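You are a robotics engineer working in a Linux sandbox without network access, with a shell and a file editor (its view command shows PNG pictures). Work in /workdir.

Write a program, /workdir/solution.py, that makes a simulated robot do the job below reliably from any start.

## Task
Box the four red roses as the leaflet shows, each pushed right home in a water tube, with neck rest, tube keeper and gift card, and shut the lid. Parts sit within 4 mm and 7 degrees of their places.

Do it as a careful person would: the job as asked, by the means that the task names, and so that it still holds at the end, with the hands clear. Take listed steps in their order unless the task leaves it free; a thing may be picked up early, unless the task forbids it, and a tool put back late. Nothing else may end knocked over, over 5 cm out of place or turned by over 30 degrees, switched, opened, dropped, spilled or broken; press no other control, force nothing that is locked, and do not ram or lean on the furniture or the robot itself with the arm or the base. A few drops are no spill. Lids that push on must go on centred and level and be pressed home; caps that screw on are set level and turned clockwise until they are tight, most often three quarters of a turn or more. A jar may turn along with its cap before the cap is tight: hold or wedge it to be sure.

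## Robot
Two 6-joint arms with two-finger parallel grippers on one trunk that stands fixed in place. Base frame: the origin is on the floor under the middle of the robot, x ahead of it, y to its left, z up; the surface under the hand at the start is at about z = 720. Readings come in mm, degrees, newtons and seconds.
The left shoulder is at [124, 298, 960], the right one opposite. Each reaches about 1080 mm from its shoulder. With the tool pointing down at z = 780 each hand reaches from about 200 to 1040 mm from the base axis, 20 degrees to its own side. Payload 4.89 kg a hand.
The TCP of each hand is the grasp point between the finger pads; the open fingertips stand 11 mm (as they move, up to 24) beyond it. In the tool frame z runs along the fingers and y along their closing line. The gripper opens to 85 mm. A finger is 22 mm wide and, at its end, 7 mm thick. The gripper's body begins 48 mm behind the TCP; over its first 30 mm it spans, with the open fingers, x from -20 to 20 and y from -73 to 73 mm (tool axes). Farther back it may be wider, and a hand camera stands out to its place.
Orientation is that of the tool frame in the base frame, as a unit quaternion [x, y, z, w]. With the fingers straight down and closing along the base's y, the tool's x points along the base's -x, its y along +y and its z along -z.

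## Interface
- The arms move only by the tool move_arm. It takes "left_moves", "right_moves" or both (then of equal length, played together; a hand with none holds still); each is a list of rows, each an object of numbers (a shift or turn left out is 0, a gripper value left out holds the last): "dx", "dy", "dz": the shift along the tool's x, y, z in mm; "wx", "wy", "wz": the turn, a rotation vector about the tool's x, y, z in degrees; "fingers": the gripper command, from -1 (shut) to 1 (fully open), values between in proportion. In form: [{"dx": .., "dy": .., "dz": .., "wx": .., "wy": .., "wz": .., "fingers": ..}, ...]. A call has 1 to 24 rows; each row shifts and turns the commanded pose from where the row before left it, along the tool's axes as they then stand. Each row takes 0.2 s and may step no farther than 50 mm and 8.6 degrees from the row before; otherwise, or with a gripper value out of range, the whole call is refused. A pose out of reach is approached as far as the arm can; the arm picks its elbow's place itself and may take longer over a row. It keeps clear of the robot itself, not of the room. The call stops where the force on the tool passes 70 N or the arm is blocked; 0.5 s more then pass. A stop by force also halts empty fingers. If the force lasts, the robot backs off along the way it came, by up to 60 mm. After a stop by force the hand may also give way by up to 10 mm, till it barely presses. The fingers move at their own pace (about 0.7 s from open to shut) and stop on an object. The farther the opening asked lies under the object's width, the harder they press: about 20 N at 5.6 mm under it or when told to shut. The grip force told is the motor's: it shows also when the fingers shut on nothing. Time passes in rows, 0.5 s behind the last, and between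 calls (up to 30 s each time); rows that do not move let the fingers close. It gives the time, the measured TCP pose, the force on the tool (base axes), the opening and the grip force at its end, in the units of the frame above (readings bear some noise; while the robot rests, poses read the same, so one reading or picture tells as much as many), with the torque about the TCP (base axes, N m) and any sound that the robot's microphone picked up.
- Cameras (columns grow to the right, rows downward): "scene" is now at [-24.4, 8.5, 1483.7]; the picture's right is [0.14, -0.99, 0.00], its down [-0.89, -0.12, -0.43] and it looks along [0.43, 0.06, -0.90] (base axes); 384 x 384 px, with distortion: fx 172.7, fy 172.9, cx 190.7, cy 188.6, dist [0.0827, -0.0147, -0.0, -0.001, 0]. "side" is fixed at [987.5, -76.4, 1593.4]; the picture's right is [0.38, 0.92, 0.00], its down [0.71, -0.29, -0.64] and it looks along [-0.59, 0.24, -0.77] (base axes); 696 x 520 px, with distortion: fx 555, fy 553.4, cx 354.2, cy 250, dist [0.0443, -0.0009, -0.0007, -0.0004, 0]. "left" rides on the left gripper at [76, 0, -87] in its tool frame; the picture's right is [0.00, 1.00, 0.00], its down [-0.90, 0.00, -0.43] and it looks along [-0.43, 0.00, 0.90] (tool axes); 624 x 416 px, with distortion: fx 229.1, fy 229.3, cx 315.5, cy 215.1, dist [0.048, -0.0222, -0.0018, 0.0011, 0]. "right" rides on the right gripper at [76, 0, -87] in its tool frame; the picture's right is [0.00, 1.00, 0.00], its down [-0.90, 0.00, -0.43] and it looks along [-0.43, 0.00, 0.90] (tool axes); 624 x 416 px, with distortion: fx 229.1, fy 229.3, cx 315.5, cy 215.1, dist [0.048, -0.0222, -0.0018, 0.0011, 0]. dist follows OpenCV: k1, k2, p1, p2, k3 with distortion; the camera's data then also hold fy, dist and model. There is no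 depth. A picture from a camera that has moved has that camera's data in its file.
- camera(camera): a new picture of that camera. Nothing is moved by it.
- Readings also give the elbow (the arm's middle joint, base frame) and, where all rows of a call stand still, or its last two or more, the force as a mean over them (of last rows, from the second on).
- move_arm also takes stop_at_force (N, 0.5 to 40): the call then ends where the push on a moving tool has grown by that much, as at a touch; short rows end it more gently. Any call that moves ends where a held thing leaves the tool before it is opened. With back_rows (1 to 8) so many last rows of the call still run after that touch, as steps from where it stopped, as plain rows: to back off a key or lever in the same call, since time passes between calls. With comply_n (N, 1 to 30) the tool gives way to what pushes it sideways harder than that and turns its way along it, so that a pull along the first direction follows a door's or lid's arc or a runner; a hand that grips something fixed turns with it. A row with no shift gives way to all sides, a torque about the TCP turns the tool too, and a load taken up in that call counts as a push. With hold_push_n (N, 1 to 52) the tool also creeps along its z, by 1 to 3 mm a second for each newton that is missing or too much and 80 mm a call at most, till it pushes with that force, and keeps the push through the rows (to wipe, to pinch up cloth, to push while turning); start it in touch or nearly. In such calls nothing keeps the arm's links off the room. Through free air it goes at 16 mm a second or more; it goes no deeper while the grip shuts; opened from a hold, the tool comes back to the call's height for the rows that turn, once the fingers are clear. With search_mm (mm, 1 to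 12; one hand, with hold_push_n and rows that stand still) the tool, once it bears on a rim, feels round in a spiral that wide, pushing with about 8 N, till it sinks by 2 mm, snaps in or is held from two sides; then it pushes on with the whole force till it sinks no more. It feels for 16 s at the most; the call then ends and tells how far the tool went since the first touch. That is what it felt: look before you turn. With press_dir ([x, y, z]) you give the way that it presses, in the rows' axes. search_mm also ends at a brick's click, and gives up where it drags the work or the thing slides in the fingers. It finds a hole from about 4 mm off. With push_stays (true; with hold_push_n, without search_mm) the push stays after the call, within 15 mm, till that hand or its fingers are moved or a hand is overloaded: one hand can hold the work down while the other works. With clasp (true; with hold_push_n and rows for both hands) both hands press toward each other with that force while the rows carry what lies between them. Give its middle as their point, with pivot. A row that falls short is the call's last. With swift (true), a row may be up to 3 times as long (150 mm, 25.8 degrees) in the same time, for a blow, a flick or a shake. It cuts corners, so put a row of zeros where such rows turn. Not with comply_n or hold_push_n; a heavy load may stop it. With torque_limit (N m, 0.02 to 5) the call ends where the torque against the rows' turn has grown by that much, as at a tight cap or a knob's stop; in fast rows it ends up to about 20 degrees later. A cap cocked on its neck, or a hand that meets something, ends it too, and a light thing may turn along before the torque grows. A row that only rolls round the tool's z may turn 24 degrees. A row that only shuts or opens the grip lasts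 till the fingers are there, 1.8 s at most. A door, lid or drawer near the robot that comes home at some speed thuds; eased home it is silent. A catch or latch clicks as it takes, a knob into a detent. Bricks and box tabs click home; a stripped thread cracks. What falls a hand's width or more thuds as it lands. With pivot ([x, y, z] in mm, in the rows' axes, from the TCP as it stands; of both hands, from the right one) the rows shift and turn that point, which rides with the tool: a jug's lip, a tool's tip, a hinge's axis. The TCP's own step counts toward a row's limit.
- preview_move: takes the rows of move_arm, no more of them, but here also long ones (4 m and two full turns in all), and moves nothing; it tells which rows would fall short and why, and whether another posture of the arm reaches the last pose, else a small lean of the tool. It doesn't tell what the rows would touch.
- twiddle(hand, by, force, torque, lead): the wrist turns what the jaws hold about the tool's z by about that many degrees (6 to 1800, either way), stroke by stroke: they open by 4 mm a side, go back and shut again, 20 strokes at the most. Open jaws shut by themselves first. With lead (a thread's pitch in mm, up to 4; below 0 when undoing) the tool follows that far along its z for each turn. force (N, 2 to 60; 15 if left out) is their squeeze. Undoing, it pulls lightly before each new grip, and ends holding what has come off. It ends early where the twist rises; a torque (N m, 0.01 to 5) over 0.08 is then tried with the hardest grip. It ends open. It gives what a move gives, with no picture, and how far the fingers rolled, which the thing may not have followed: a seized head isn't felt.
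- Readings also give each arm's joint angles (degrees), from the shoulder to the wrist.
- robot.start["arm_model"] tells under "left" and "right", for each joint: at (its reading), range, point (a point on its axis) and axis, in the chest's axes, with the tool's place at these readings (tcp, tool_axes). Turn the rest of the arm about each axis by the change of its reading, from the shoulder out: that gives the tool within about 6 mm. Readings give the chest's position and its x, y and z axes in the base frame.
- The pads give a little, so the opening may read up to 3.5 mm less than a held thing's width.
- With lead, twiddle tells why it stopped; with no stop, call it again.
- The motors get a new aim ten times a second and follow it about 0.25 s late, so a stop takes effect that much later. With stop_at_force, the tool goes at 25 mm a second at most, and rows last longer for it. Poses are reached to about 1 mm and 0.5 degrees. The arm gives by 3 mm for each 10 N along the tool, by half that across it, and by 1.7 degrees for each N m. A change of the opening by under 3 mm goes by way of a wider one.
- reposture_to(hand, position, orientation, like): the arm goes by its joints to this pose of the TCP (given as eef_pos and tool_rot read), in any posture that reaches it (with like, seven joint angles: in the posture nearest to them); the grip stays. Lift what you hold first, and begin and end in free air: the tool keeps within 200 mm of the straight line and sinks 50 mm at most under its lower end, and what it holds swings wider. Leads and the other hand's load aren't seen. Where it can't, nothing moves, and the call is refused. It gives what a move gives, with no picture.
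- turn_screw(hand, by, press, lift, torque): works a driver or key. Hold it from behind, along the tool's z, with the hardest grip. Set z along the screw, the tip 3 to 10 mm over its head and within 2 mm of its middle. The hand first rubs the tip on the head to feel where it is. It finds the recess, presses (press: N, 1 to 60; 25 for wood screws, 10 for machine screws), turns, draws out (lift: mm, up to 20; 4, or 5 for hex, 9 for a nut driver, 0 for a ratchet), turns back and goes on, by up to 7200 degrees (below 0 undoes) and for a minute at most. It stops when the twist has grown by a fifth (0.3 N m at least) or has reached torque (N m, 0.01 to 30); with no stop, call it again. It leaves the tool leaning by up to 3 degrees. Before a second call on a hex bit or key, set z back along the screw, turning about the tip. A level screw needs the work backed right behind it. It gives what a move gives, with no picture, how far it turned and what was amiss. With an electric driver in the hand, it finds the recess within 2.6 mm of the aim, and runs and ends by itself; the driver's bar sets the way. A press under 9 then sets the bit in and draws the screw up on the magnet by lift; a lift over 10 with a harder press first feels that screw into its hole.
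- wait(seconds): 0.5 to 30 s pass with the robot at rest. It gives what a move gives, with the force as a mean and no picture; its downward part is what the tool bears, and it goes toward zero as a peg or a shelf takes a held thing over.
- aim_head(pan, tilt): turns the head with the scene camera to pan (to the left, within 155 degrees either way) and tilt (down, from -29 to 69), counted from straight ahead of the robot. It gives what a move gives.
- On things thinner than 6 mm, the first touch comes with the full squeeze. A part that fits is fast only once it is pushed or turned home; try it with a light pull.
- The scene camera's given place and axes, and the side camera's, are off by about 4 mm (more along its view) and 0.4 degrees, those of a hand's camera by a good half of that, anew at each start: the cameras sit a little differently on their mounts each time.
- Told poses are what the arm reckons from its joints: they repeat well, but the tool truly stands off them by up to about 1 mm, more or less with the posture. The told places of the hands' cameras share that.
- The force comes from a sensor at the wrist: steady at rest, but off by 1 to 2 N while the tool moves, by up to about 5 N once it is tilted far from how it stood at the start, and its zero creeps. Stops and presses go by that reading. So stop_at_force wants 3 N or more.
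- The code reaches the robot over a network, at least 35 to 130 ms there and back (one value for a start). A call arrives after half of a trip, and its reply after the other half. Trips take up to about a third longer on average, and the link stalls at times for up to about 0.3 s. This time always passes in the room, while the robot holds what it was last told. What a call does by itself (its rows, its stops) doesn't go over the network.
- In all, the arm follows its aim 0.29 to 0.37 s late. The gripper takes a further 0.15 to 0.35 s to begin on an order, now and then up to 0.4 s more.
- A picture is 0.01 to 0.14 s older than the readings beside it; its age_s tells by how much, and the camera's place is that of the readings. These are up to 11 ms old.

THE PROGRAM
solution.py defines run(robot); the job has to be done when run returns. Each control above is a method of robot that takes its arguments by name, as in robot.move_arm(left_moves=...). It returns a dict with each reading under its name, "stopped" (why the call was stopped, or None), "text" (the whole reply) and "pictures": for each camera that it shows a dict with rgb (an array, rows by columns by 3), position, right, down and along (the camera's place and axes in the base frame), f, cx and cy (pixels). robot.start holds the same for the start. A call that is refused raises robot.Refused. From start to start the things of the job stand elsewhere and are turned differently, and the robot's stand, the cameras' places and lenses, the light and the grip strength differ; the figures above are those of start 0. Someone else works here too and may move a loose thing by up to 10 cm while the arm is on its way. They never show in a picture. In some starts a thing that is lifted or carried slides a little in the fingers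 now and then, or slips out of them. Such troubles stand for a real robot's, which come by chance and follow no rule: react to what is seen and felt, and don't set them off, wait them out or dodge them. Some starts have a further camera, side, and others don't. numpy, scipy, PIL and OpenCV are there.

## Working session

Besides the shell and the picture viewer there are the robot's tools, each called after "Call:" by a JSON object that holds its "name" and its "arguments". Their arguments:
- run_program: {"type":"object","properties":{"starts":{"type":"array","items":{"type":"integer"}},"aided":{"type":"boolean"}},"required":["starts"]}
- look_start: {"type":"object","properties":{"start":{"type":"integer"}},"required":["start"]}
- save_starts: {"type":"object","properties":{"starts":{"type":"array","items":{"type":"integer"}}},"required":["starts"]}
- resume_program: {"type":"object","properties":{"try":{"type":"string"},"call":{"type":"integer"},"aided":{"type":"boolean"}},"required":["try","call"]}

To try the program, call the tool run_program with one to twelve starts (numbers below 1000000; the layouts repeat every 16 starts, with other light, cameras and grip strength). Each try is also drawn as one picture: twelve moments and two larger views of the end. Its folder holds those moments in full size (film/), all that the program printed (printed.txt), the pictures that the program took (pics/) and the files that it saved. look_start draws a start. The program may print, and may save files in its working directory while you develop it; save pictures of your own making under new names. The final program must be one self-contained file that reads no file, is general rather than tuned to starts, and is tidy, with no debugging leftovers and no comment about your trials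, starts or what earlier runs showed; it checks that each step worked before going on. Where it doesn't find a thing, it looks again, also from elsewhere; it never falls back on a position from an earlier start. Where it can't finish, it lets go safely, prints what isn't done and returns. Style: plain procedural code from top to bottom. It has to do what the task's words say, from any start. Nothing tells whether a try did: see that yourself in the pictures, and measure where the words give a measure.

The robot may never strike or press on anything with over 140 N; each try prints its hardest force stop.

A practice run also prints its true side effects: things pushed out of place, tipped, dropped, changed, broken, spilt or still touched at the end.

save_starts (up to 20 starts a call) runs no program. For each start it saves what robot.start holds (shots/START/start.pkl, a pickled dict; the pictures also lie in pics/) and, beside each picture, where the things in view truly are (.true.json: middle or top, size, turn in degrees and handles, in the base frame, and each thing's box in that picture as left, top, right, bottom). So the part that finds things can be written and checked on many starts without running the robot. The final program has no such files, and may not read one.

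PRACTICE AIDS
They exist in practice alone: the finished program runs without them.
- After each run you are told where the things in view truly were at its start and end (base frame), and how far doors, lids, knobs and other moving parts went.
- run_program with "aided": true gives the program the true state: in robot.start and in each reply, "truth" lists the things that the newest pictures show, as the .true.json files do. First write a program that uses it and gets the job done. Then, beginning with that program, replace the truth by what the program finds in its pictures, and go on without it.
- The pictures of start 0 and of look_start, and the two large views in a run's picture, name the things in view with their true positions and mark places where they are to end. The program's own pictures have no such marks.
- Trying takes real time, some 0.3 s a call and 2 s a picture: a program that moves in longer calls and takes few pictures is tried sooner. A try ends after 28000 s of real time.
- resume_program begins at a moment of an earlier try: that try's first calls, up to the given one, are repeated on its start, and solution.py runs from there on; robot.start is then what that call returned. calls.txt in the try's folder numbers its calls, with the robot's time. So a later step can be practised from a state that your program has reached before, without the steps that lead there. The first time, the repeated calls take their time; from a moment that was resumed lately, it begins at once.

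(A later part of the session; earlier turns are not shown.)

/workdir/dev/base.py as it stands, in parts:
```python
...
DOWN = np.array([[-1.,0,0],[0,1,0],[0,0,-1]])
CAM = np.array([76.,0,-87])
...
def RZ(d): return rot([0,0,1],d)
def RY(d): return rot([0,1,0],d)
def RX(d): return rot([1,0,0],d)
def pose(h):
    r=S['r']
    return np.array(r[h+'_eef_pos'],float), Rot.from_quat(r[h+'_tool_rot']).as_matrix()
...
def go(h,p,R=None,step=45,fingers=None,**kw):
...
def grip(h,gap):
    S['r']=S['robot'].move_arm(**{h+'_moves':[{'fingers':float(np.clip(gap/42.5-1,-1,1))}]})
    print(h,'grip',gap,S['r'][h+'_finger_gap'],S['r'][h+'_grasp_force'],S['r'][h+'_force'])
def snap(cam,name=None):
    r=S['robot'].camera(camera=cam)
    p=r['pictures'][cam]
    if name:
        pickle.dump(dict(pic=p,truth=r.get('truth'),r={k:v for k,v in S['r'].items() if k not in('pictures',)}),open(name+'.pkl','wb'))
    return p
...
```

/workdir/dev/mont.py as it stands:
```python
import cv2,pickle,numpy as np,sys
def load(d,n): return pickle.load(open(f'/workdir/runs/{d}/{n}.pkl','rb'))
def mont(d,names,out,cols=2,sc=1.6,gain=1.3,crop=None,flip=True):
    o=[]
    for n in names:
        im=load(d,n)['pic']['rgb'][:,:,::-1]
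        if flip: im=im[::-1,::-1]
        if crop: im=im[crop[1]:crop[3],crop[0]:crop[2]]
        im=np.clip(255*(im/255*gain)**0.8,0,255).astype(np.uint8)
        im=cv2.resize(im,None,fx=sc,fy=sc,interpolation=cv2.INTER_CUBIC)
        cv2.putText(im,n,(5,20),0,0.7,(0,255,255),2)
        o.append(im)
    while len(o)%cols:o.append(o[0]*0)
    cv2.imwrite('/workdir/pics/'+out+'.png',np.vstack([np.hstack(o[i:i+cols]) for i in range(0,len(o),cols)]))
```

View /workdir/pics/m1.png

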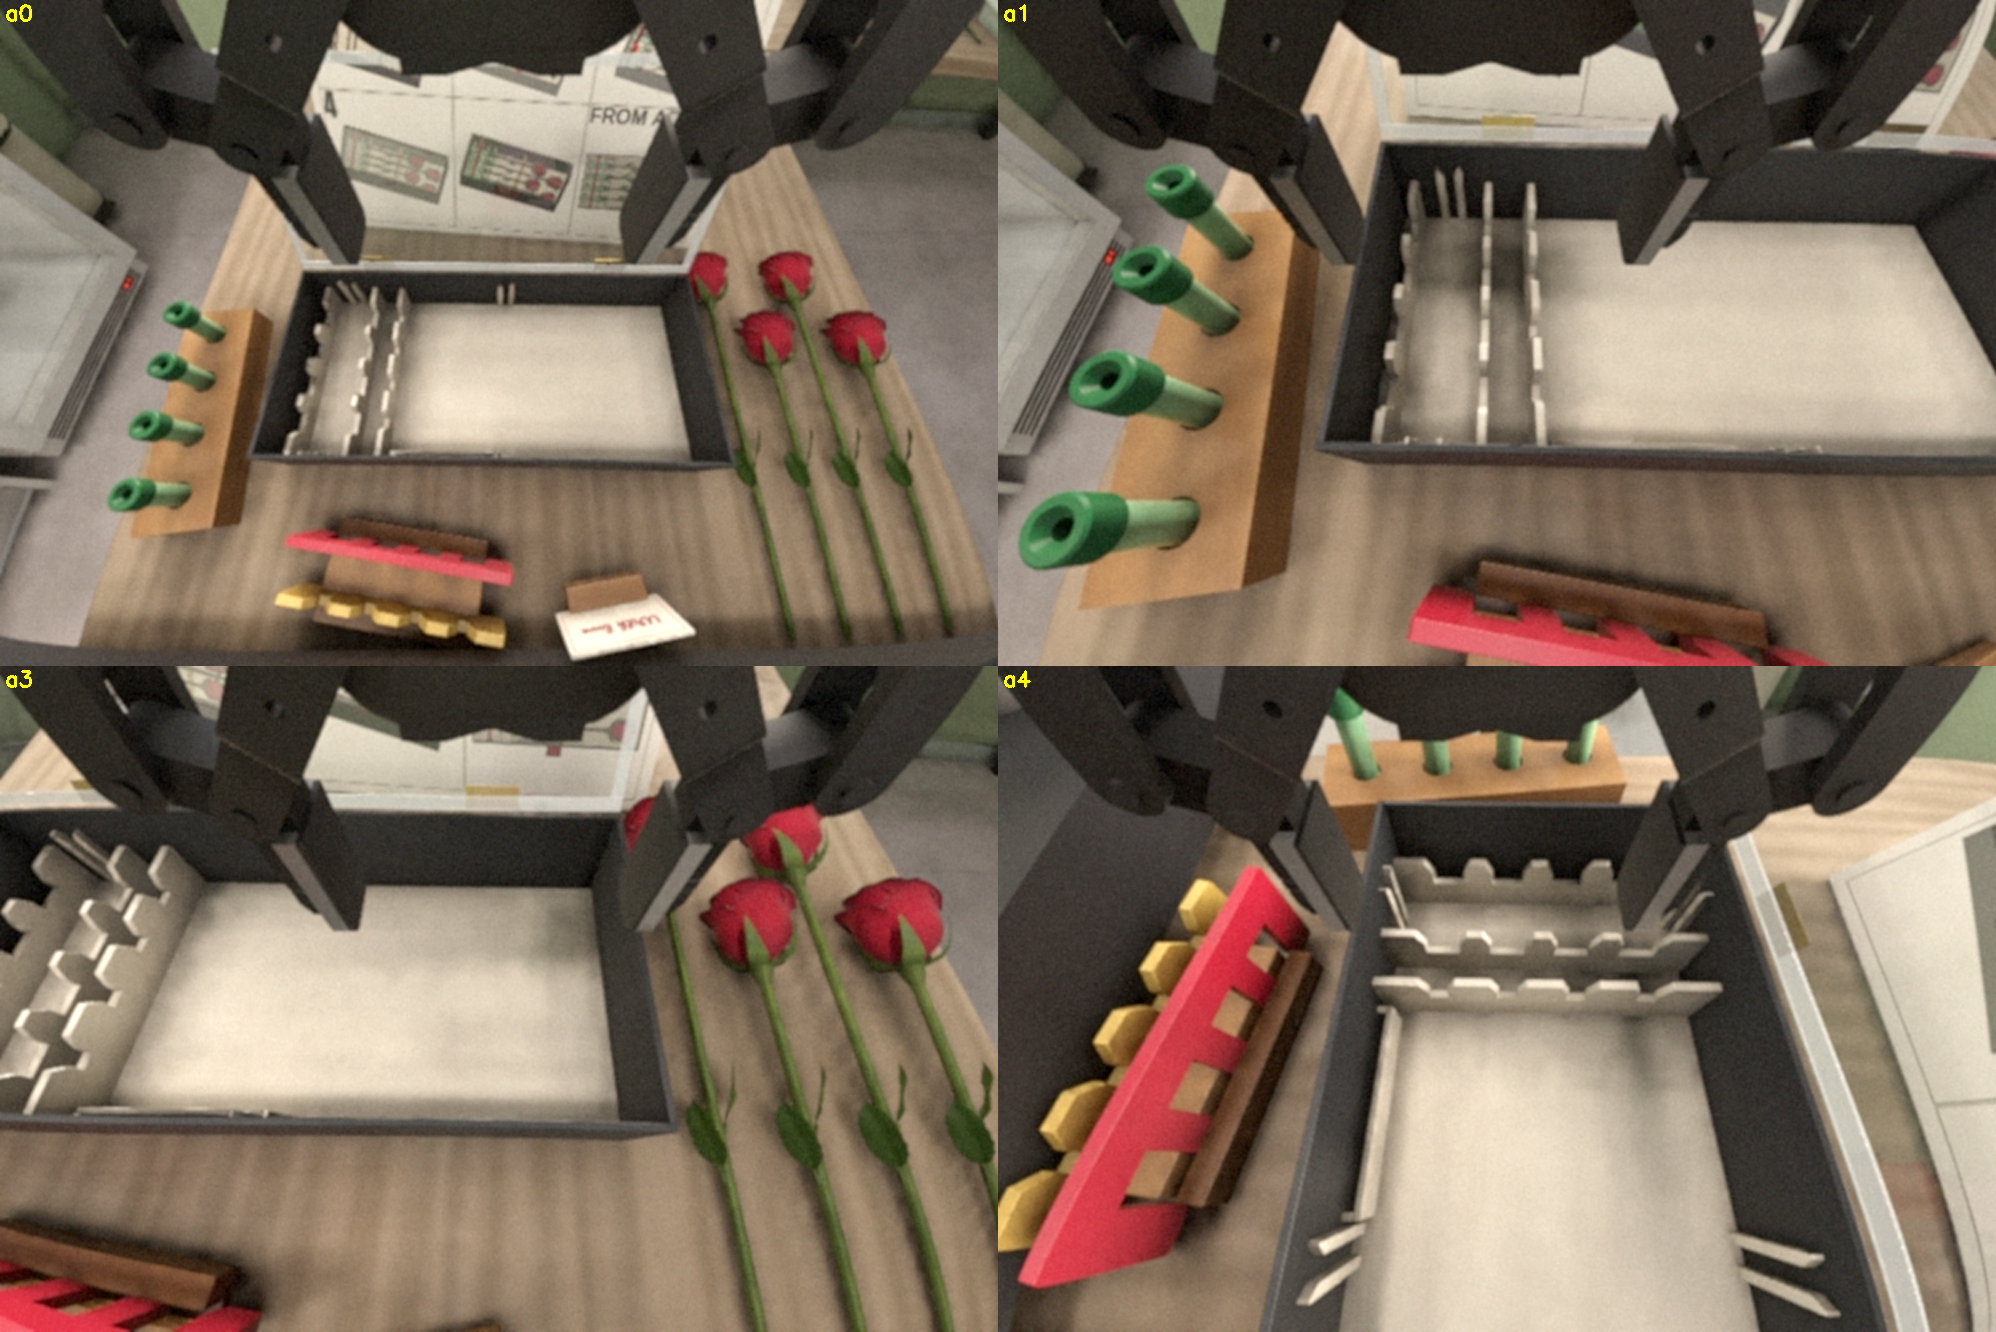

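View /workdir/pics/m2.png

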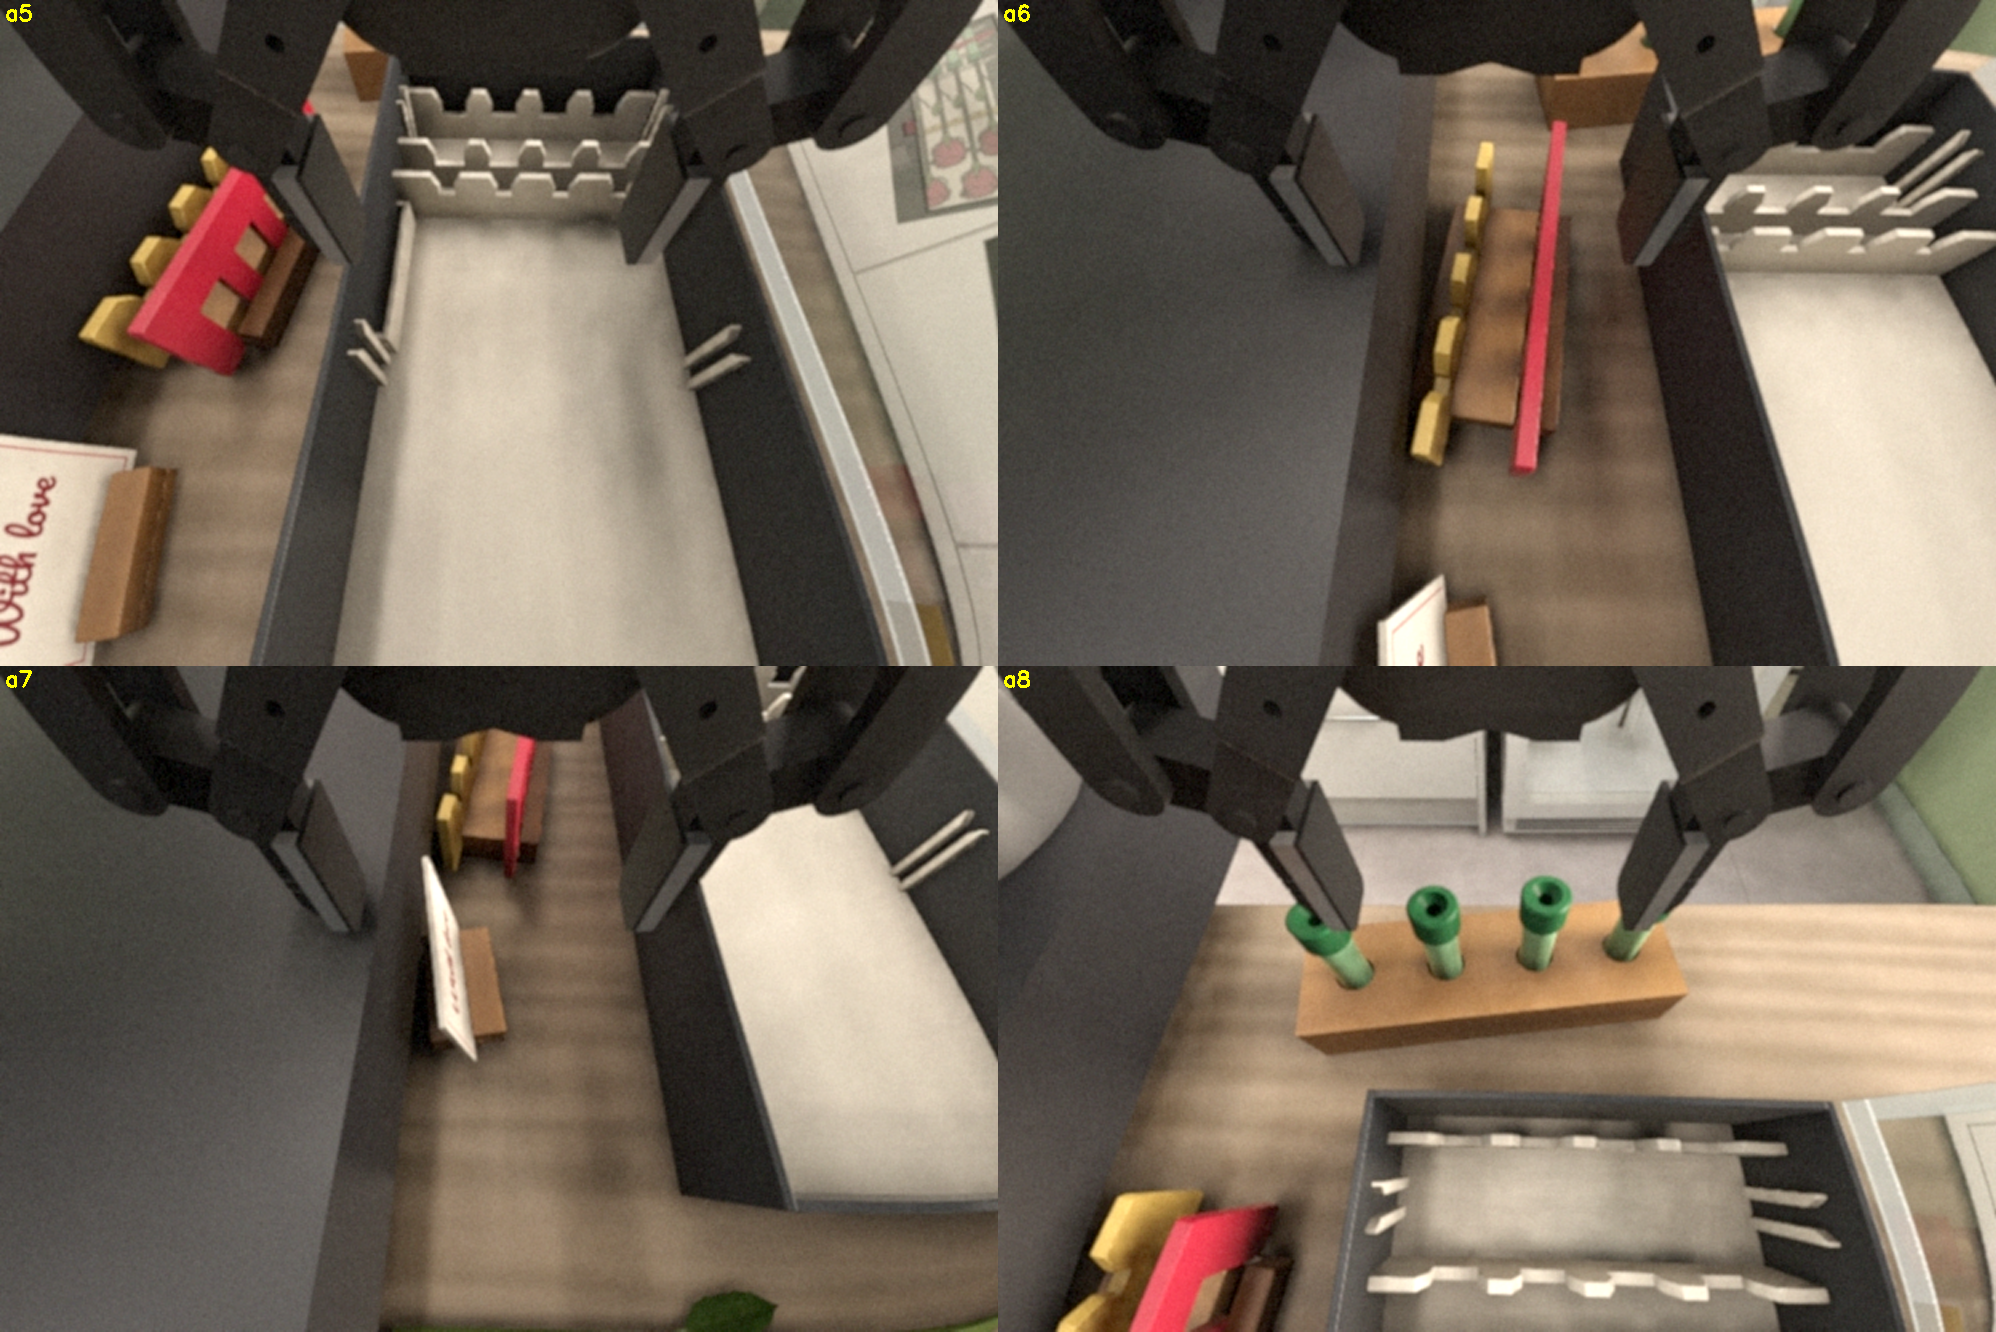

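View /workdir/pics/m3.png

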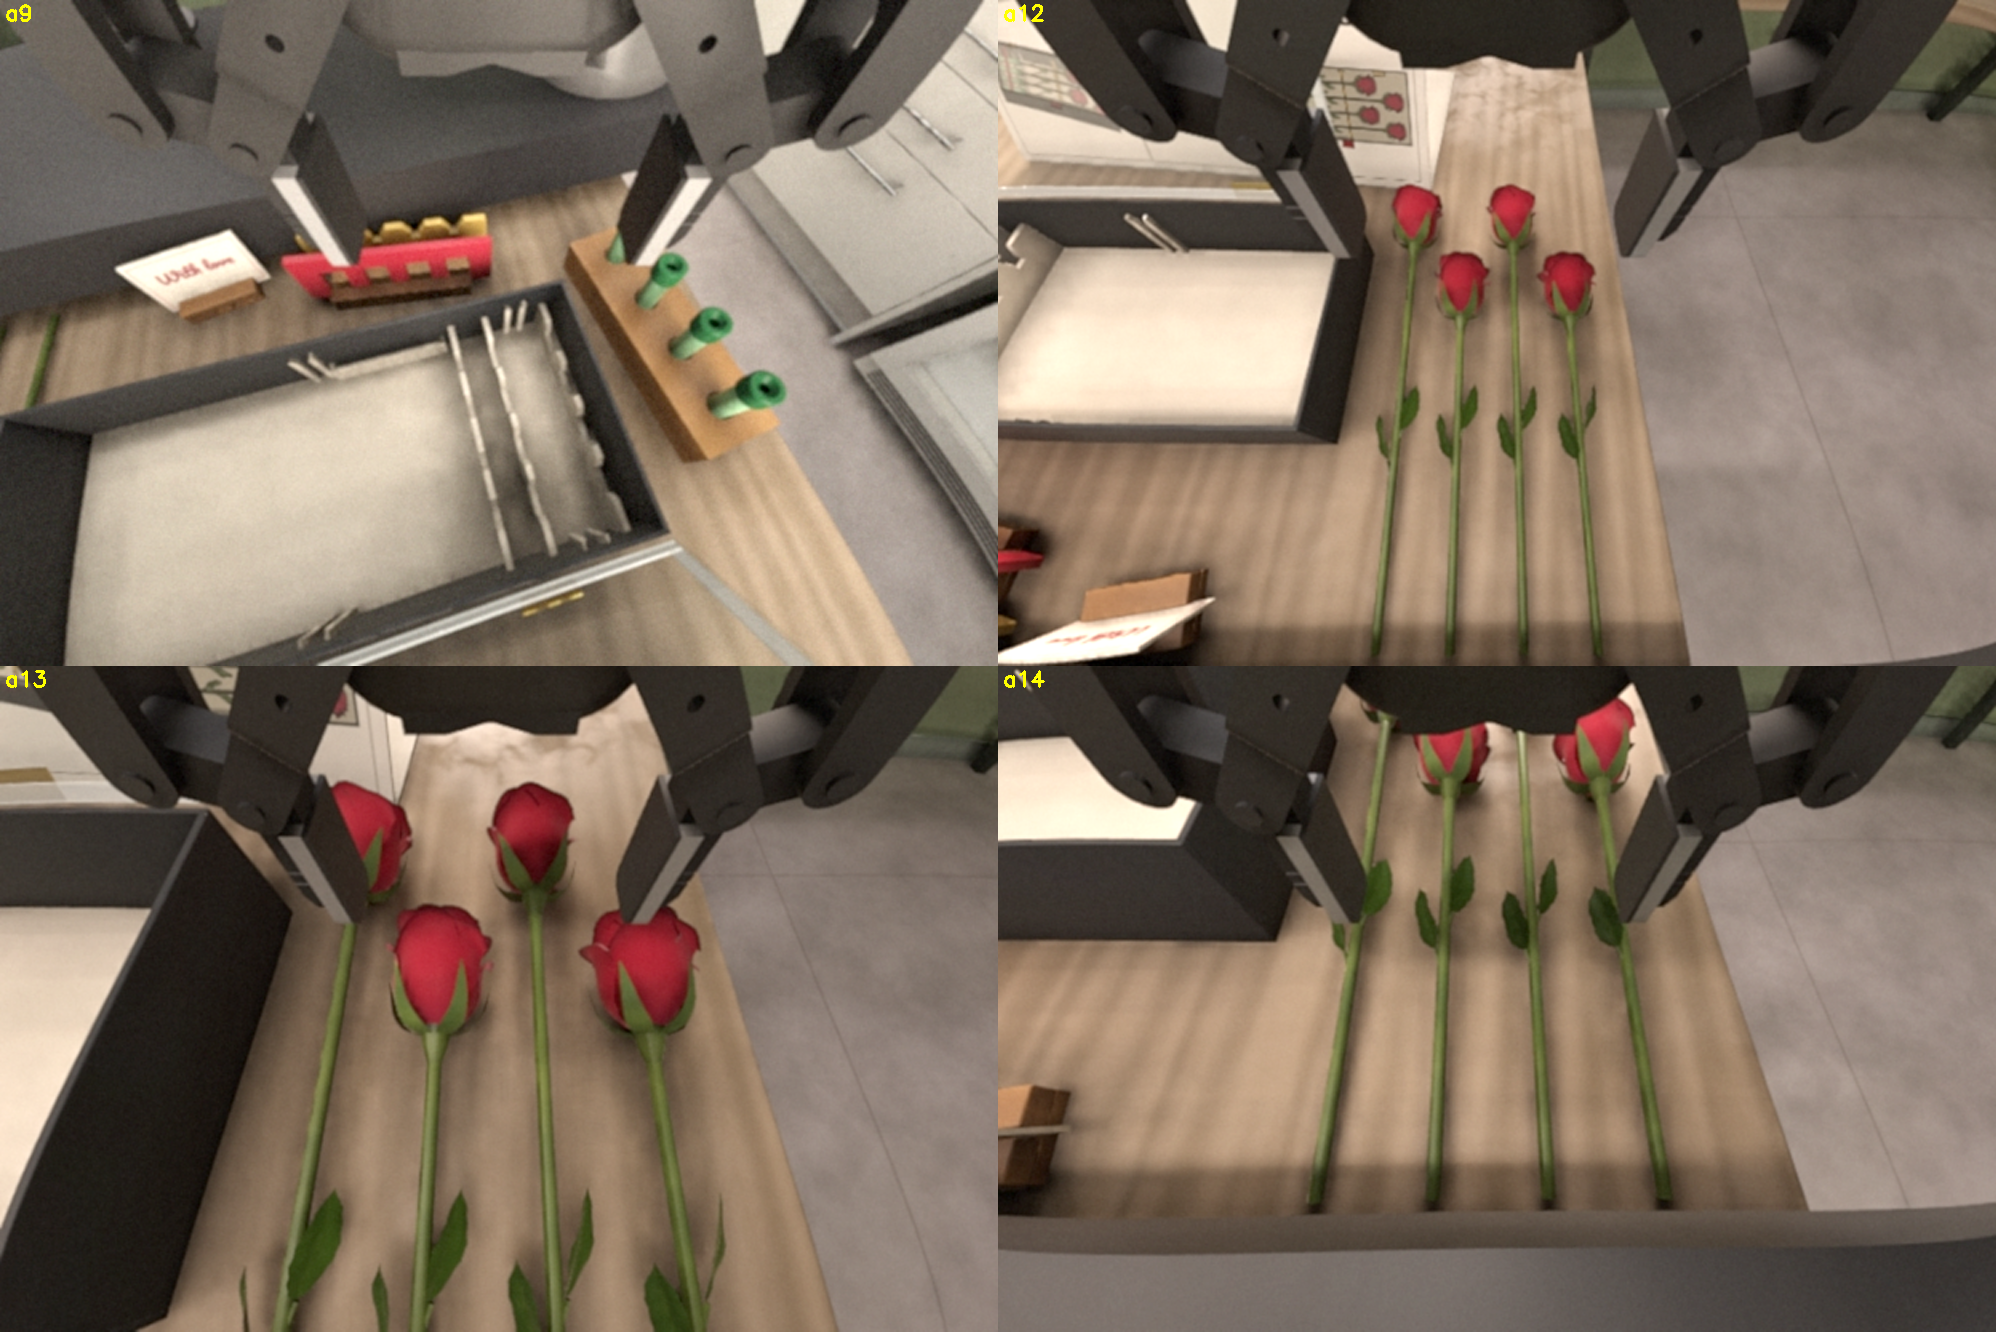

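```bash
cd /workdir/dev; cat > geo.py <<'E'
import cv2,pickle,numpy as np
from scipy.spatial.transform import Rotation as Rot
from scipy.optimize import least_squares
from mont import load
def cam(p,d=None):
    M=np.array([p['right'],p['down'],p['along']],float)
    u,_,v=np.linalg.svd(M);M=u@v
    c=np.array(p['position'],float)
    if d is not None:
        c=c+M.T@d[:3]; M=Rot.from_rotvec(d[3:],degrees=True).as_matrix().T@M
    return c,M
def proj(p,P,d=None):
    c,M=cam(p,d);q=(np.asarray(P,float)-c)@M.T
    x,y=q[...,0]/q[...,2],q[...,1]/q[...,2]
    k1,k2,p1,p2,k3=p['dist'];r=x*x+y*y;s=1+r*(k1+r*(k2+r*k3))
    return np.stack([p['f']*(x*s+2*p1*x*y+p2*(r+2*x*x))+p['cx'],p['fy']*(y*s+p1*(r+2*y*y)+2*p2*x*y)+p['cy']],-1)
def ray(p,uv,d=None):
    c,M=cam(p,d)
    K=np.array([[p['f'],0,p['cx']],[0,p['fy'],p['cy']],[0,0,1]])
    n=cv2.undistortPoints(np.asarray(uv,float).reshape(-1,1,2),K,np.array(p['dist'],float)).reshape(-1,2)
    return c,np.c_[n,np.ones(len(n))]@M
def ortho(p,o,ex,ey,xr,yr,sc,d=None,grid=10,gain=1.3):
    xs=np.arange(xr[0],xr[1],1/sc);ys=np.arange(yr[1],yr[0],-1/sc)
    P=np.array(o)+xs[None,:,None]*np.array(ex)+ys[:,None,None]*np.array(ey)
    uv=proj(p,P,d).astype(np.float32)
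    im=cv2.remap(p['rgb'][:,:,::-1].copy(),uv[...,0],uv[...,1],cv2.INTER_CUBIC)
    im=np.clip(255*(im/255*gain)**0.8,0,255).astype(np.uint8)
    if grid:
        ov=im.copy()
        for x in range(int(np.ceil(xr[0]/grid))*grid,int(xr[1]),grid):
            X=int(round((x-xr[0])*sc));cv2.line(ov,(X,0),(X,9999),(255,200,0),1)
        for y in range(int(np.ceil(yr[0]/grid))*grid,int(yr[1]),grid):
            Y=int(round((yr[1]-y)*sc));cv2.line(ov,(0,Y),(9999,Y),(255,200,0),1)
        im=cv2.addWeighted(im,.65,ov,.35,0)
        for x in range(int(np.ceil(xr[0]/grid))*grid,int(xr[1]),grid):
            cv2.putText(im,str(x),(int((x-xr[0])*sc)-10,12),0,0.4,(0,255,255),1)
        for y in range(int(np.ceil(yr[0]/grid))*grid,int(yr[1]),grid):
            cv2.putText(im,str(y),(0,int((yr[1]-y)*sc)+4),0,0.4,(0,255,255),1)
    return im
def yawR(d): return Rot.from_euler('z',d,degrees=True).as_matrix()
def save(n,im): cv2.imwrite('/workdir/pics/'+n+'.png',im)
def draw(p,segs,d=None,sc=2.5,col=(0,255,0)):
    im=cv2.resize(np.clip(255*(p['rgb'][:,:,::-1]/255*1.3)**0.8,0,255).astype(np.uint8),None,fx=sc,fy=sc,interpolation=cv2.INTER_CUBIC)
    c,M=cam(p,d)
    for a,b in segs:
        P=np.linspace(a,b,40);q=(P-c)@M.T;ok=(q[:,2]>20)&(np.hypot(q[:,0],q[:,1])<1.7*q[:,2])
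        uv=(proj(p,P[ok],d)+.5)*sc-.5
        if len(uv)>1:cv2.polylines(im,[np.round(uv*16).astype(np.int32)],False,col,1,cv2.LINE_AA,4)
    return im[::-1,::-1]
def boxsegs(lo,hi):
    S=[]
    import itertools
    for ax in range(3):
        for c in itertools.product([0,1],repeat=2):
            a=[0,0,0];o=[i for i in range(3) if i!=ax]
            for i,k in zip(o,c):a[i]=(lo,hi)[k][i]
            b=list(a);a[ax]=lo[ax];b[ax]=hi[ax];S.append((np.array(a,float),np.array(b,float)))
    return S
E
python3 -c "
from geo import *
R=yawR(-91);o=np.array([368,111,720.])
S=boxsegs([-183,-84,0],[183,84,64])+boxsegs([-180,-81,3],[180,81,64])
S=[(o+R@a,o+R@b) for a,b in S]
save('m1',np.vstack([draw(load('004_start0',n)['pic'],S,sc=2.2) for n in ['a1','a5']]))
"
```

```text
(no output)
```

View /workdir/pics/m1.png

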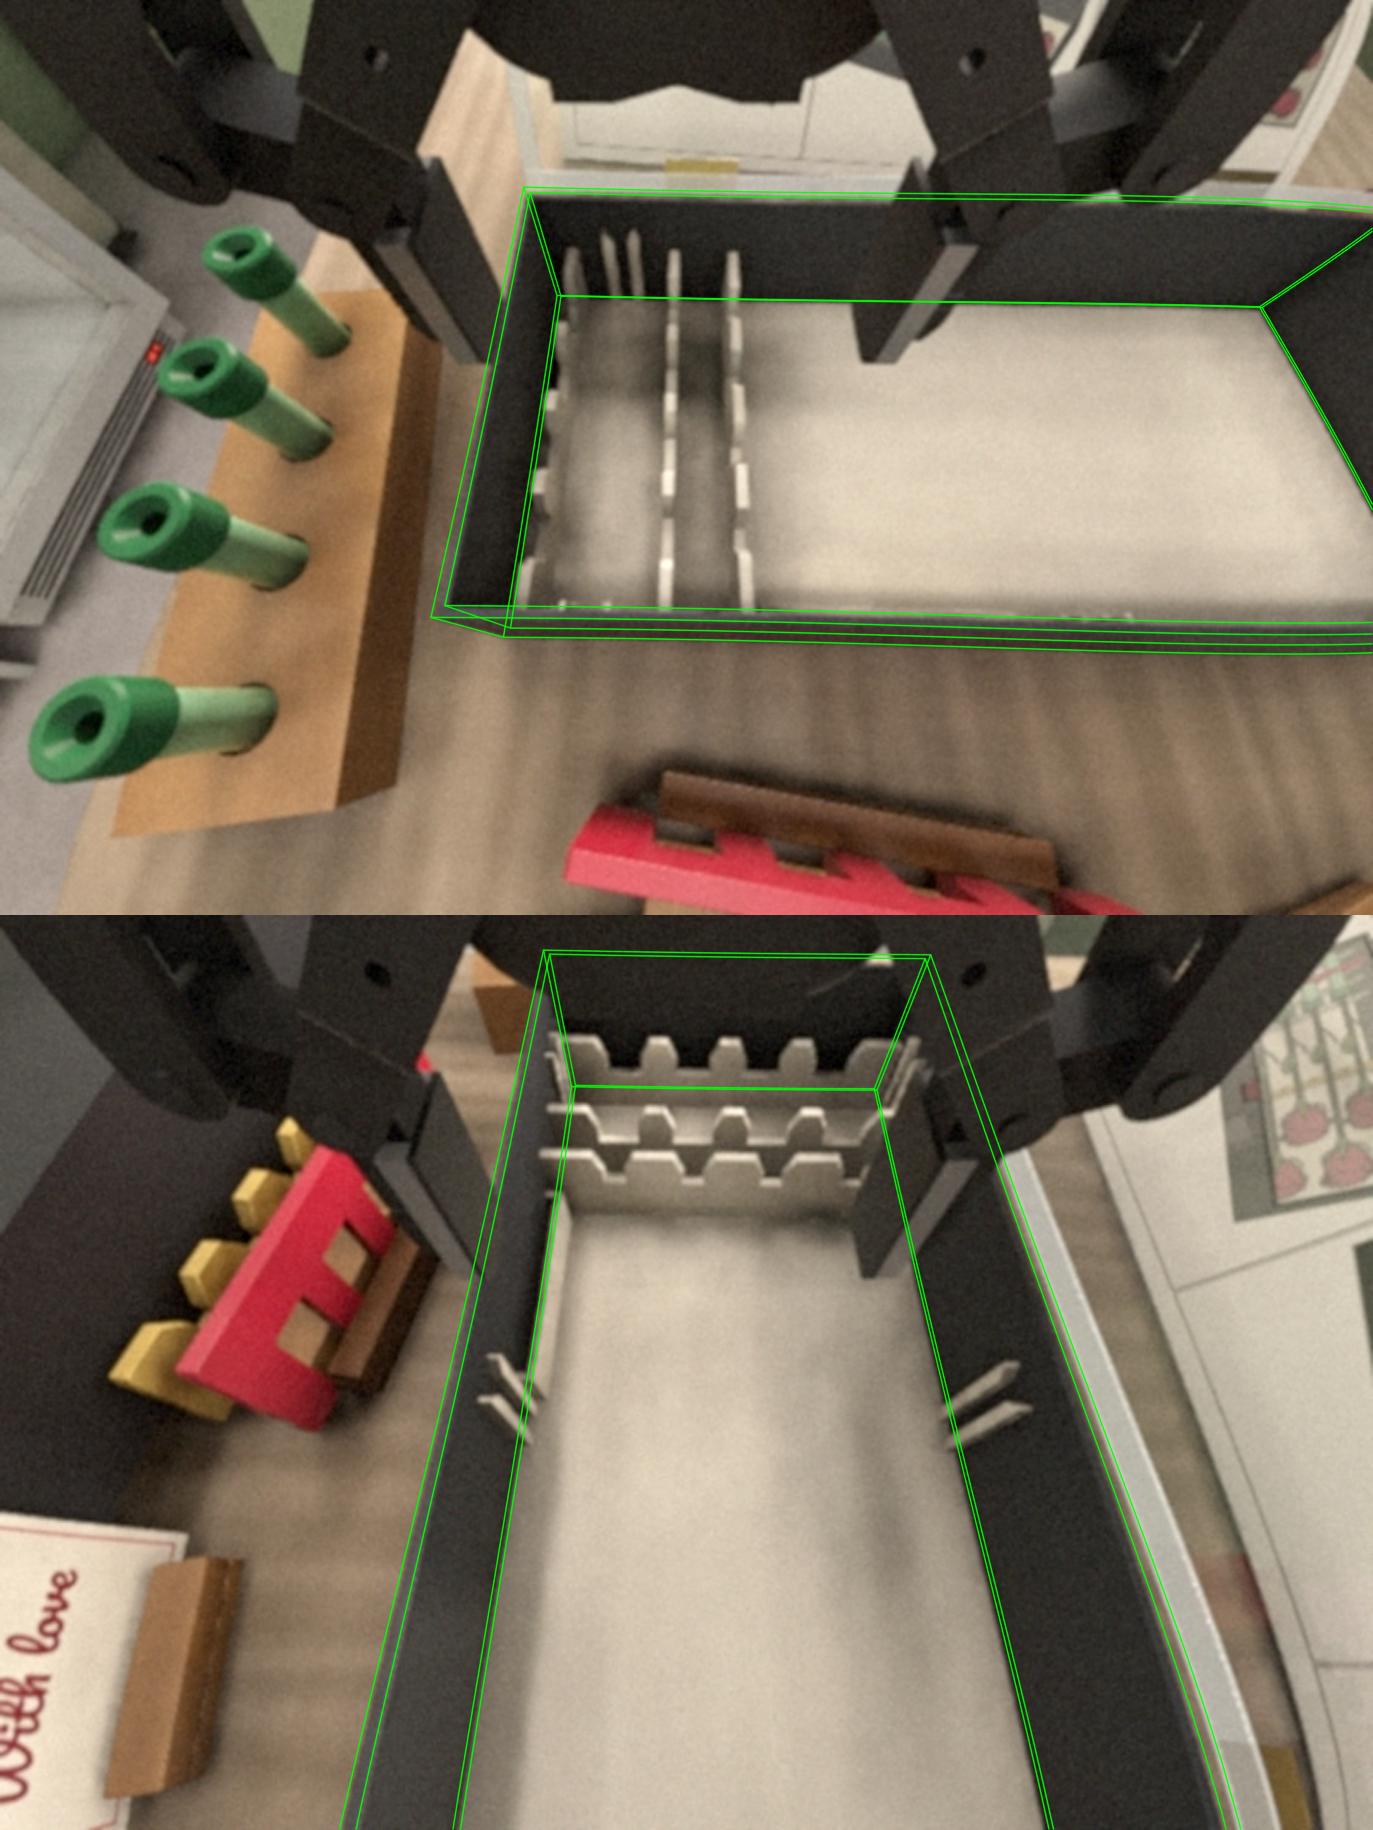

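```bash
cd /workdir; cat > dev/e1.py <<'E'
def still(h,n=3):
    S['r']=S['robot'].move_arm(**{h+'_moves':[{}]*n})
def look2(h,c,R,name):
    p=np.array(c)-R@CAM
    go(h,p,R)
    for k in range(2):
        S['r']=S['robot'].wait(seconds=0.5)
        q,Q=pose(h);print('   settle',np.round(q-p,2),np.round(Rot.from_matrix(Q@R.T).as_rotvec(degrees=True),2))
    pc=snap(h,name)
    print('   cam',np.round(Q.T@(pc['position']-q),2),np.round(Q.T@pc['along'],4),np.round(Q.T@pc['right'],4))
def run(robot):
    S['robot']=robot;S['r']=robot.start
    go('left',[400,450,1100]);go('right',[400,-300,1100])
    look2('left',[280,110,1030],DOWN,'l0')
    look2('left',[290,200,930],DOWN,'l1')
    look2('left',[290,60,930],DOWN,'l2')
    look2('left',[365,80,940],RZ(90)@DOWN,'l3')
    look2('left',[365,170,920],RZ(90)@DOWN,'l4')
    look2('left',[365,-30,940],RZ(90)@DOWN,'l5')
    go('left',[340,150,950],DOWN)
    look2('left',[365,300,940],RZ(-90)@DOWN,'l6')
    look2('left',[365,190,920],RZ(-90)@DOWN,'l7')
    look2('left',[400,150,920],RZ(-135)@RY(-10)@DOWN,'l8')
    look2('left',[300,150,940],RZ(-90)@DOWN,'l9')
    look2('left',[290,60,930],DOWN,'l10')
    for g in [60,40,25,12,0]:
        grip('left',g);S['r']=robot.wait(seconds=0.5);snap('left','g%d'%g)
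    go('left',[340,400,1000],DOWN)
    look2('right',[280,110,1030],DOWN,'r0')
    look2('right',[365,300,940],RZ(-90)@DOWN,'r1')
    look2('right',[290,60,930],DOWN,'r2')
    look2('right',[365,80,940],RZ(90)@DOWN,'r3')
    go('right',[340,0,950],DOWN)
    # the other hand from the side
    go('right',[330,-100,1000],RZ(0)@RX(60)@DOWN)
    grip('right',85)
    go('left',[380,150,930],RZ(-90)@DOWN)
    grip('left',6)
    S['r']=robot.wait(seconds=0.5);snap('right','side0');snap('side','side1')
    print(S['r']['text'])
E
cat dev/base.py dev/e1.py > solution.py
```

```text
(no output)
```

Call:
{"name": "run_program", "arguments": {"starts": [0], "aided": true}}

```text
start 0: the program ran to its end; ended at 101 s after 87 calls; force stops 0; side effects: none; picture: runs/005_start0/film.png
truly, at the start (base frame, mm): long rose box middle [368.0, 111.0, 752.0], turned -91.0 degrees; neck rest middle [187.0, 182.0, 745.0], turned -99.0 degrees; tube keeper middle [222.0, 177.0, 753.0], turned -99.0 degrees; gift card middle [182.0, 23.0, 753.0], turned -81.0 degrees; water tube middle [264.0, 358.0, 766.0], turned -83.0 degrees; water tube middle [310.0, 363.0, 766.0], turned -83.0 degrees; water tube middle [356.0, 368.0, 766.0], turned -83.0 degrees; water tube middle [401.0, 373.0, 766.0], turned -83.0 degrees; long red rose middle [332.0, -114.0, 733.0], turned 0.0 degrees; short red rose middle [297.0, -157.0, 734.0], turned 0.0 degrees; long red rose middle [332.0, -200.0, 733.0], turned 0.0 degrees; short red rose middle [297.0, -243.0, 734.0], turned 0.0 degrees; rose box leaflet middle [638.0, 80.0, 853.0], turned -95.0 degrees; rose box lid middle [486.0, 109.0, 863.0], turned to 112.0 degrees (shut 0.0, open 112.0); tube rack middle [333.0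, 366.0, 738.0], turned -83.0 degrees
truly, at the end (base frame, mm): long rose box middle [368.0, 111.0, 752.0], turned -91.0 degrees; neck rest middle [187.0, 182.0, 745.0], turned -99.0 degrees; tube keeper middle [222.0, 177.0, 753.0], turned -99.0 degrees; gift card middle [182.0, 23.0, 753.0], turned -81.0 degrees; water tube middle [264.0, 358.0, 766.0], turned -83.0 degrees; water tube middle [310.0, 363.0, 766.0], turned -83.0 degrees; water tube middle [356.0, 368.0, 766.0], turned -83.0 degrees; water tube middle [401.0, 373.0, 766.0], turned -83.0 degrees; long red rose middle [332.0, -114.0, 733.0], turned 0.0 degrees; short red rose middle [297.0, -157.0, 734.0], turned 0.0 degrees; long red rose middle [332.0, -200.0, 733.0], turned 0.0 degrees; short red rose middle [297.0, -243.0, 734.0], turned 0.0 degrees; rose box lid middle [486.0, 109.0, 863.0], turned to 112.0 degrees (shut 0.0, open 112.0); slotted block middle [205.0, 180.0, 729.0], turned -99.0 degrees; rose box leaflet middle [638.0, 80.0, 853.0], turned -95.0 degrees; tube rack middle [333.0, 366.0, 738.0], turned -83.0 degrees
truly, parts that move: rose box lid turns from 0 (shut) to 112 (open) degrees: 112 at the start, 112 to 112 on the way, 112 at the end
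4.4, 0.0, 134.2, 99.7, 90.1, -24.2] 68.7
right go [356. 110. 943.] err [-0.9  0.2 -0.1] 0.26 None [0.2, 0.1, 0.1] [48.2, 19.5, 0.0, 97.0, 116.3, 90.2, 48.1] 71.4
   settle [-0.5  0.1  0.2] [0.   0.   0.11]
   settle [-0.5  0.1  0.1] [0.   0.   0.11]
   cam [ 75.5    0.85 -87.  ] [-4.304e-01  7.000e-04  9.026e-01] [ 2.e-04  1.e+00 -7.e-04]
right go [365. 224. 853.] err [ 0.  -0.4 -0.4] 0.2 None [0.0, -0.3, 0.1] [53.8, 38.2, 0.0, 82.4, 120.4, 90.0, 144.0] 76.7
   settle [ 0.2 -0.5 -0.2] [-0.08  0.08 -0.  ]
   settle [ 0.1 -0.5 -0.2] [-0.08  0.08 -0.  ]
   cam [ 76.48   0.28 -86.61] [-4.295e-01 -1.000e-04  9.031e-01] [-8.e-04  1.e+00 -3.e-04]
right go [366.  60. 843.] err [0.4 0.  0.1] 0.36 None [0.3, 0.3, -0.1] [43.8, 22.9, 0.0, 110.0, 133.1, 89.9, 43.8] 82.0
   settle [0.4 0.1 0. ] [ 0.23 -0.11 -0.23]
   settle [0.4 0.1 0. ] [ 0.23 -0.11 -0.23]
   cam [ 75.43   0.85 -86.85] [-4.298e-01  2.000e-04  9.030e-01] [1.e-03 1.e+00 3.e-04]
right go [365. 156. 853.] err [-0.5  0.2 -0.3] 0.23 None [0.2, -0.4, 0.1] [50.3, 31.1, 0.0, 94.6, 125.7, 90.1, -39.9] 87.3
   settle [-0.4 -0.1 -0.2] [ 0.16 -0.    0.16]
   settle [-0.4  0.  -0.2] [ 0.16 -0.    0.16]
   cam [ 7.486e+01  1.000e-02 -8.671e+01] [-4.300e-01 -3.000e-04  9.028e-01] [2.e-04 1.e+00 4.e-04]
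right go [340.   0. 950.] err [0.3 0.8 0.3] 0.26 None [0.2, 0.2, -0.1] [40.9, 6.1, 0.0, 112.9, 118.8, 89.9, 41.0] 92.6
right go [ 330. -100. 1000.] err [-0.5  0.2  0.5] 0.57 None [-2.1, -0.8, 1.6] [-4.9, -23.6, 0.0, 146.5, 115.0, 30.6, -9.8] 94.9
right grip 85 85.1 0.1 [-1.6, -1.2, 1.2]
left go [380. 150. 930.] err [ 0.6  0.4 -0.6] 0.2 None [0.4, -0.1, 0.3] [21.4, -4.4, 0.0, 127.3, 122.9, 90.0, -68.7] 98.9
left grip 6 5.9 0.0 [0.1, 0.3, 0.8]
clock: 101.2
left_eef_pos: [380.7, 150.7, 929.4]
left_tool_rot: [0.707, 0.707, -0.001, 0.002]
left_force: [0.0, 0.2, 0.5]
left_mean force: [0.1, 0.3, 0.77]
left_moment: [-0.05, 0.01, 0.01]
left_finger_gap: 5.9
left_grasp_force: 0.1
left_joint angles: [21.3, -4.5, 0.0, 127.4, 123.0, 89.9, -68.7]
left_elbow: [25.8, 426.0, 1384.1]
right_eef_pos: [329.6, -99.8, 1000.5]
right_tool_rot: [-0.003, 0.868, 0.496, 0.003]
right_force: [-2.0, -1.2, 1.4]
right_mean force: [-1.87, -1.4, 1.55]
right_moment: [0.0, -0.18, -0.1]
right_finger_gap: 85.1
right_grasp_force: 0.0
right_joint angles: [-4.9, -23.5, 0.0, 146.3, 114.8, 30.8, -9.8]
right_elbow: [-108.0, -398.9, 1349.9]
chest position: [-0.1, -0.2, 960.1]
chest axes: [[1.0, 0.0, 0.0], [0.0, 1.0, 0.0], [0.0, 0.0, 1.0]]
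head pan, tilt: [7.9, 64.2]
```

```bash
cd /workdir; cut -c1-130 runs/005_start0/printed.txt | head -42
```

```text
left go [ 400.  450. 1100.] err [-0.3 -0.6  0.2] 0.2 None [0.8, -0.5, -0.2] [-28.1, -24.9, 0.0, 115.4, 90.6, 89.9, -28.1] 1.7
right go [ 400. -300. 1100.] err [ 0.  -0.2 -0.2] 0.36 None [0.2, 0.2, -0.3] [-2.5, -21.9, 0.0, 113.8, 92.2, 89.9, -2.6] 3.8
left go [356. 110. 943.] err [-0.6  0.  -0.2] 0.36 None [0.6, 0.2, 0.9] [28.3, -4.0, 0.0, 124.5, 120.3, 90.2, 28.3] 6.3
   settle [-0.2  0.3 -0.3] [0.   0.11 0.  ]
   settle [-0.1  0.3 -0.3] [0.   0.11 0.  ]
   cam [ 76.27  -0.4  -85.95] [-4.306e-01  8.000e-04  9.025e-01] [ 3.e-04  1.e+00 -7.e-04]
left go [366. 200. 843.] err [0.3 0.2 0. ] 0.11 None [0.1, -0.5, 0.2] [14.8, 0.0, 0.0, 140.0, 140.0, 89.9, 14.8] 9.8
   settle [-0.1  0.   0. ] [ 0.   -0.23  0.  ]
   settle [-0.1  0.   0. ] [ 0.   -0.23  0.  ]
   cam [ 75.96  -0.4  -86.2 ] [-4.293e-01  8.000e-04  9.031e-01] [-5.0e-04  1.0e+00 -1.1e-03]
left go [366.  60. 843.] err [ 0.4 -0.6  0.5] 0.32 None [0.6, 0.3, 0.5] [33.2, 12.3, 0.0, 125.3, 137.4, 90.0, 33.2] 13.6
   settle [ 0.5 -0.2  0.5] [0.   0.23 0.  ]
   settle [ 0.5 -0.2  0.5] [0.   0.23 0.  ]
   cam [ 76.14   0.   -86.1 ] [-4.305e-01  8.000e-04  9.025e-01] [-2.e-04  1.e+00 -1.e-03]
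left go [365. 156. 853.] err [-0.2  0.5 -0.8] 0.11 None [0.2, -0.8, 0.1] [21.3, 2.2, 0.0, 135.5, 137.7, 89.9, 111.3] 18.9
   settle [-0.4  0.4 -0.7] [-0.08  0.08 -0.16]
   settle [-0.4  0.4 -0.7] [-0.08  0.08 -0.16]
   cam [ 75.82   0.51 -86.29] [-4.315e-01  3.000e-04  9.021e-01] [ 0.e+00  1.e+00 -3.e-04]
left go [365. 246. 833.] err [0.1 0.3 0.1] 0.46 None [0.2, 0.1, 0.2] [7.3, -2.2, 0.0, 144.5, 142.5, 90.1, 97.6] 22.4
   settle [ 0.  -0.1  0.4] [ 0.16 -0.32  0.32]
   settle [ 0.  -0.1  0.4] [ 0.16 -0.32  0.32]
   cam [ 76.05   0.54 -86.12] [-0.4319  0.      0.9019] [-4.e-04  1.e+00 -3.e-04]
left go [365.  46. 853.] err [-0.6  0.1  0.4] 0.3 None [0.9, 0.4, 0.1] [34.8, 12.2, 0.0, 123.3, 135.3, 90.2, 124.6] 26.4
   settle [-0.6  0.1  0.4] [ 0.    0.16 -0.16]
   settle [-0.6  0.1  0.4] [ 0.    0.16 -0.16]
   cam [ 76.     0.43 -86.2 ] [-0.4316 -0.0015  0.902 ] [-2.0e-04  1.0e+00  1.6e-03]
left go [340. 150. 950.] err [ 0.   0.2 -0.9] 0.43 None [0.2, -0.4, 0.1] [23.6, -11.1, 0.0, 129.5, 118.7, 89.8, 23.7] 31.6
left go [365. 224. 853.] err [-0.5  0.3  0.2] 0.57 None [0.4, -0.7, -0.2] [11.2, -3.7, 0.0, 141.0, 136.9, 90.3, -78.8] 34.8
   settle [-0.5  0.3  0.3] [0.41 0.24 0.16]
   settle [-0.6  0.3  0.2] [0.41 0.24 0.16]
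   cam [ 75.61  -0.15 -86.37] [-0.4297 -0.0018  0.903 ] [-0.0016  1.      0.0013]
left go [365. 114. 833.] err [-0.3 -0.3  0.1] 0.49 None [0.6, 0.4, 0.4] [27.1, 8.8, 0.0, 132.1, 140.6, 90.0, -63.3] 38.3
   settle [-0.1  0.   0.2] [-0.08  0.24 -0.32]
   settle [-0.1  0.   0.2] [-0.08  0.24 -0.32]
   cam [ 75.48  -0.19 -86.11] [-4.292e-01 -5.000e-04  9.032e-01] [-0.0012  1.     -0.    ]
left go [336.4  86.4 847.5] err [-0.3 -0.6 -0.1] 0.29 None [0.4, 0.1, -0.1] [26.8, 6.4, 0.0, 131.6, 135.1, 80.6, -108.4] 42.4
   settle [-0.09 -0.49 -0.12] [-0.1  -0.23  0.12]
   settle [-0.09 -0.49 -0.12] [-0.1  -0.23  0.12]
   cam [ 75.39  -0.37 -86.17] [-4.291e-01 -7.000e-04  9.034e-01] [8.0e-04 1.0e+00 1.2e-03]
left go [300.  74. 853.] err [-0.2  0.7  0.1] 0.36 None [1.0, 0.4, -0.4] [36.7, 4.5, 0.0, 133.0, 137.6, 90.1, -53.6] 46.5
   settle [-0.2  0.7  0.2] [ 0.   -0.16 -0.32]
   settle [-0.2  0.7  0.1] [ 0.   -0.16 -0.32]
```

```bash
cd /workdir/dev; python3 -c "
from mont import *
mont('005_start0',['g40','g12','g0','side0','l7','l8'],'m1',sc=1.4)
"
```

```text
(no output)
```

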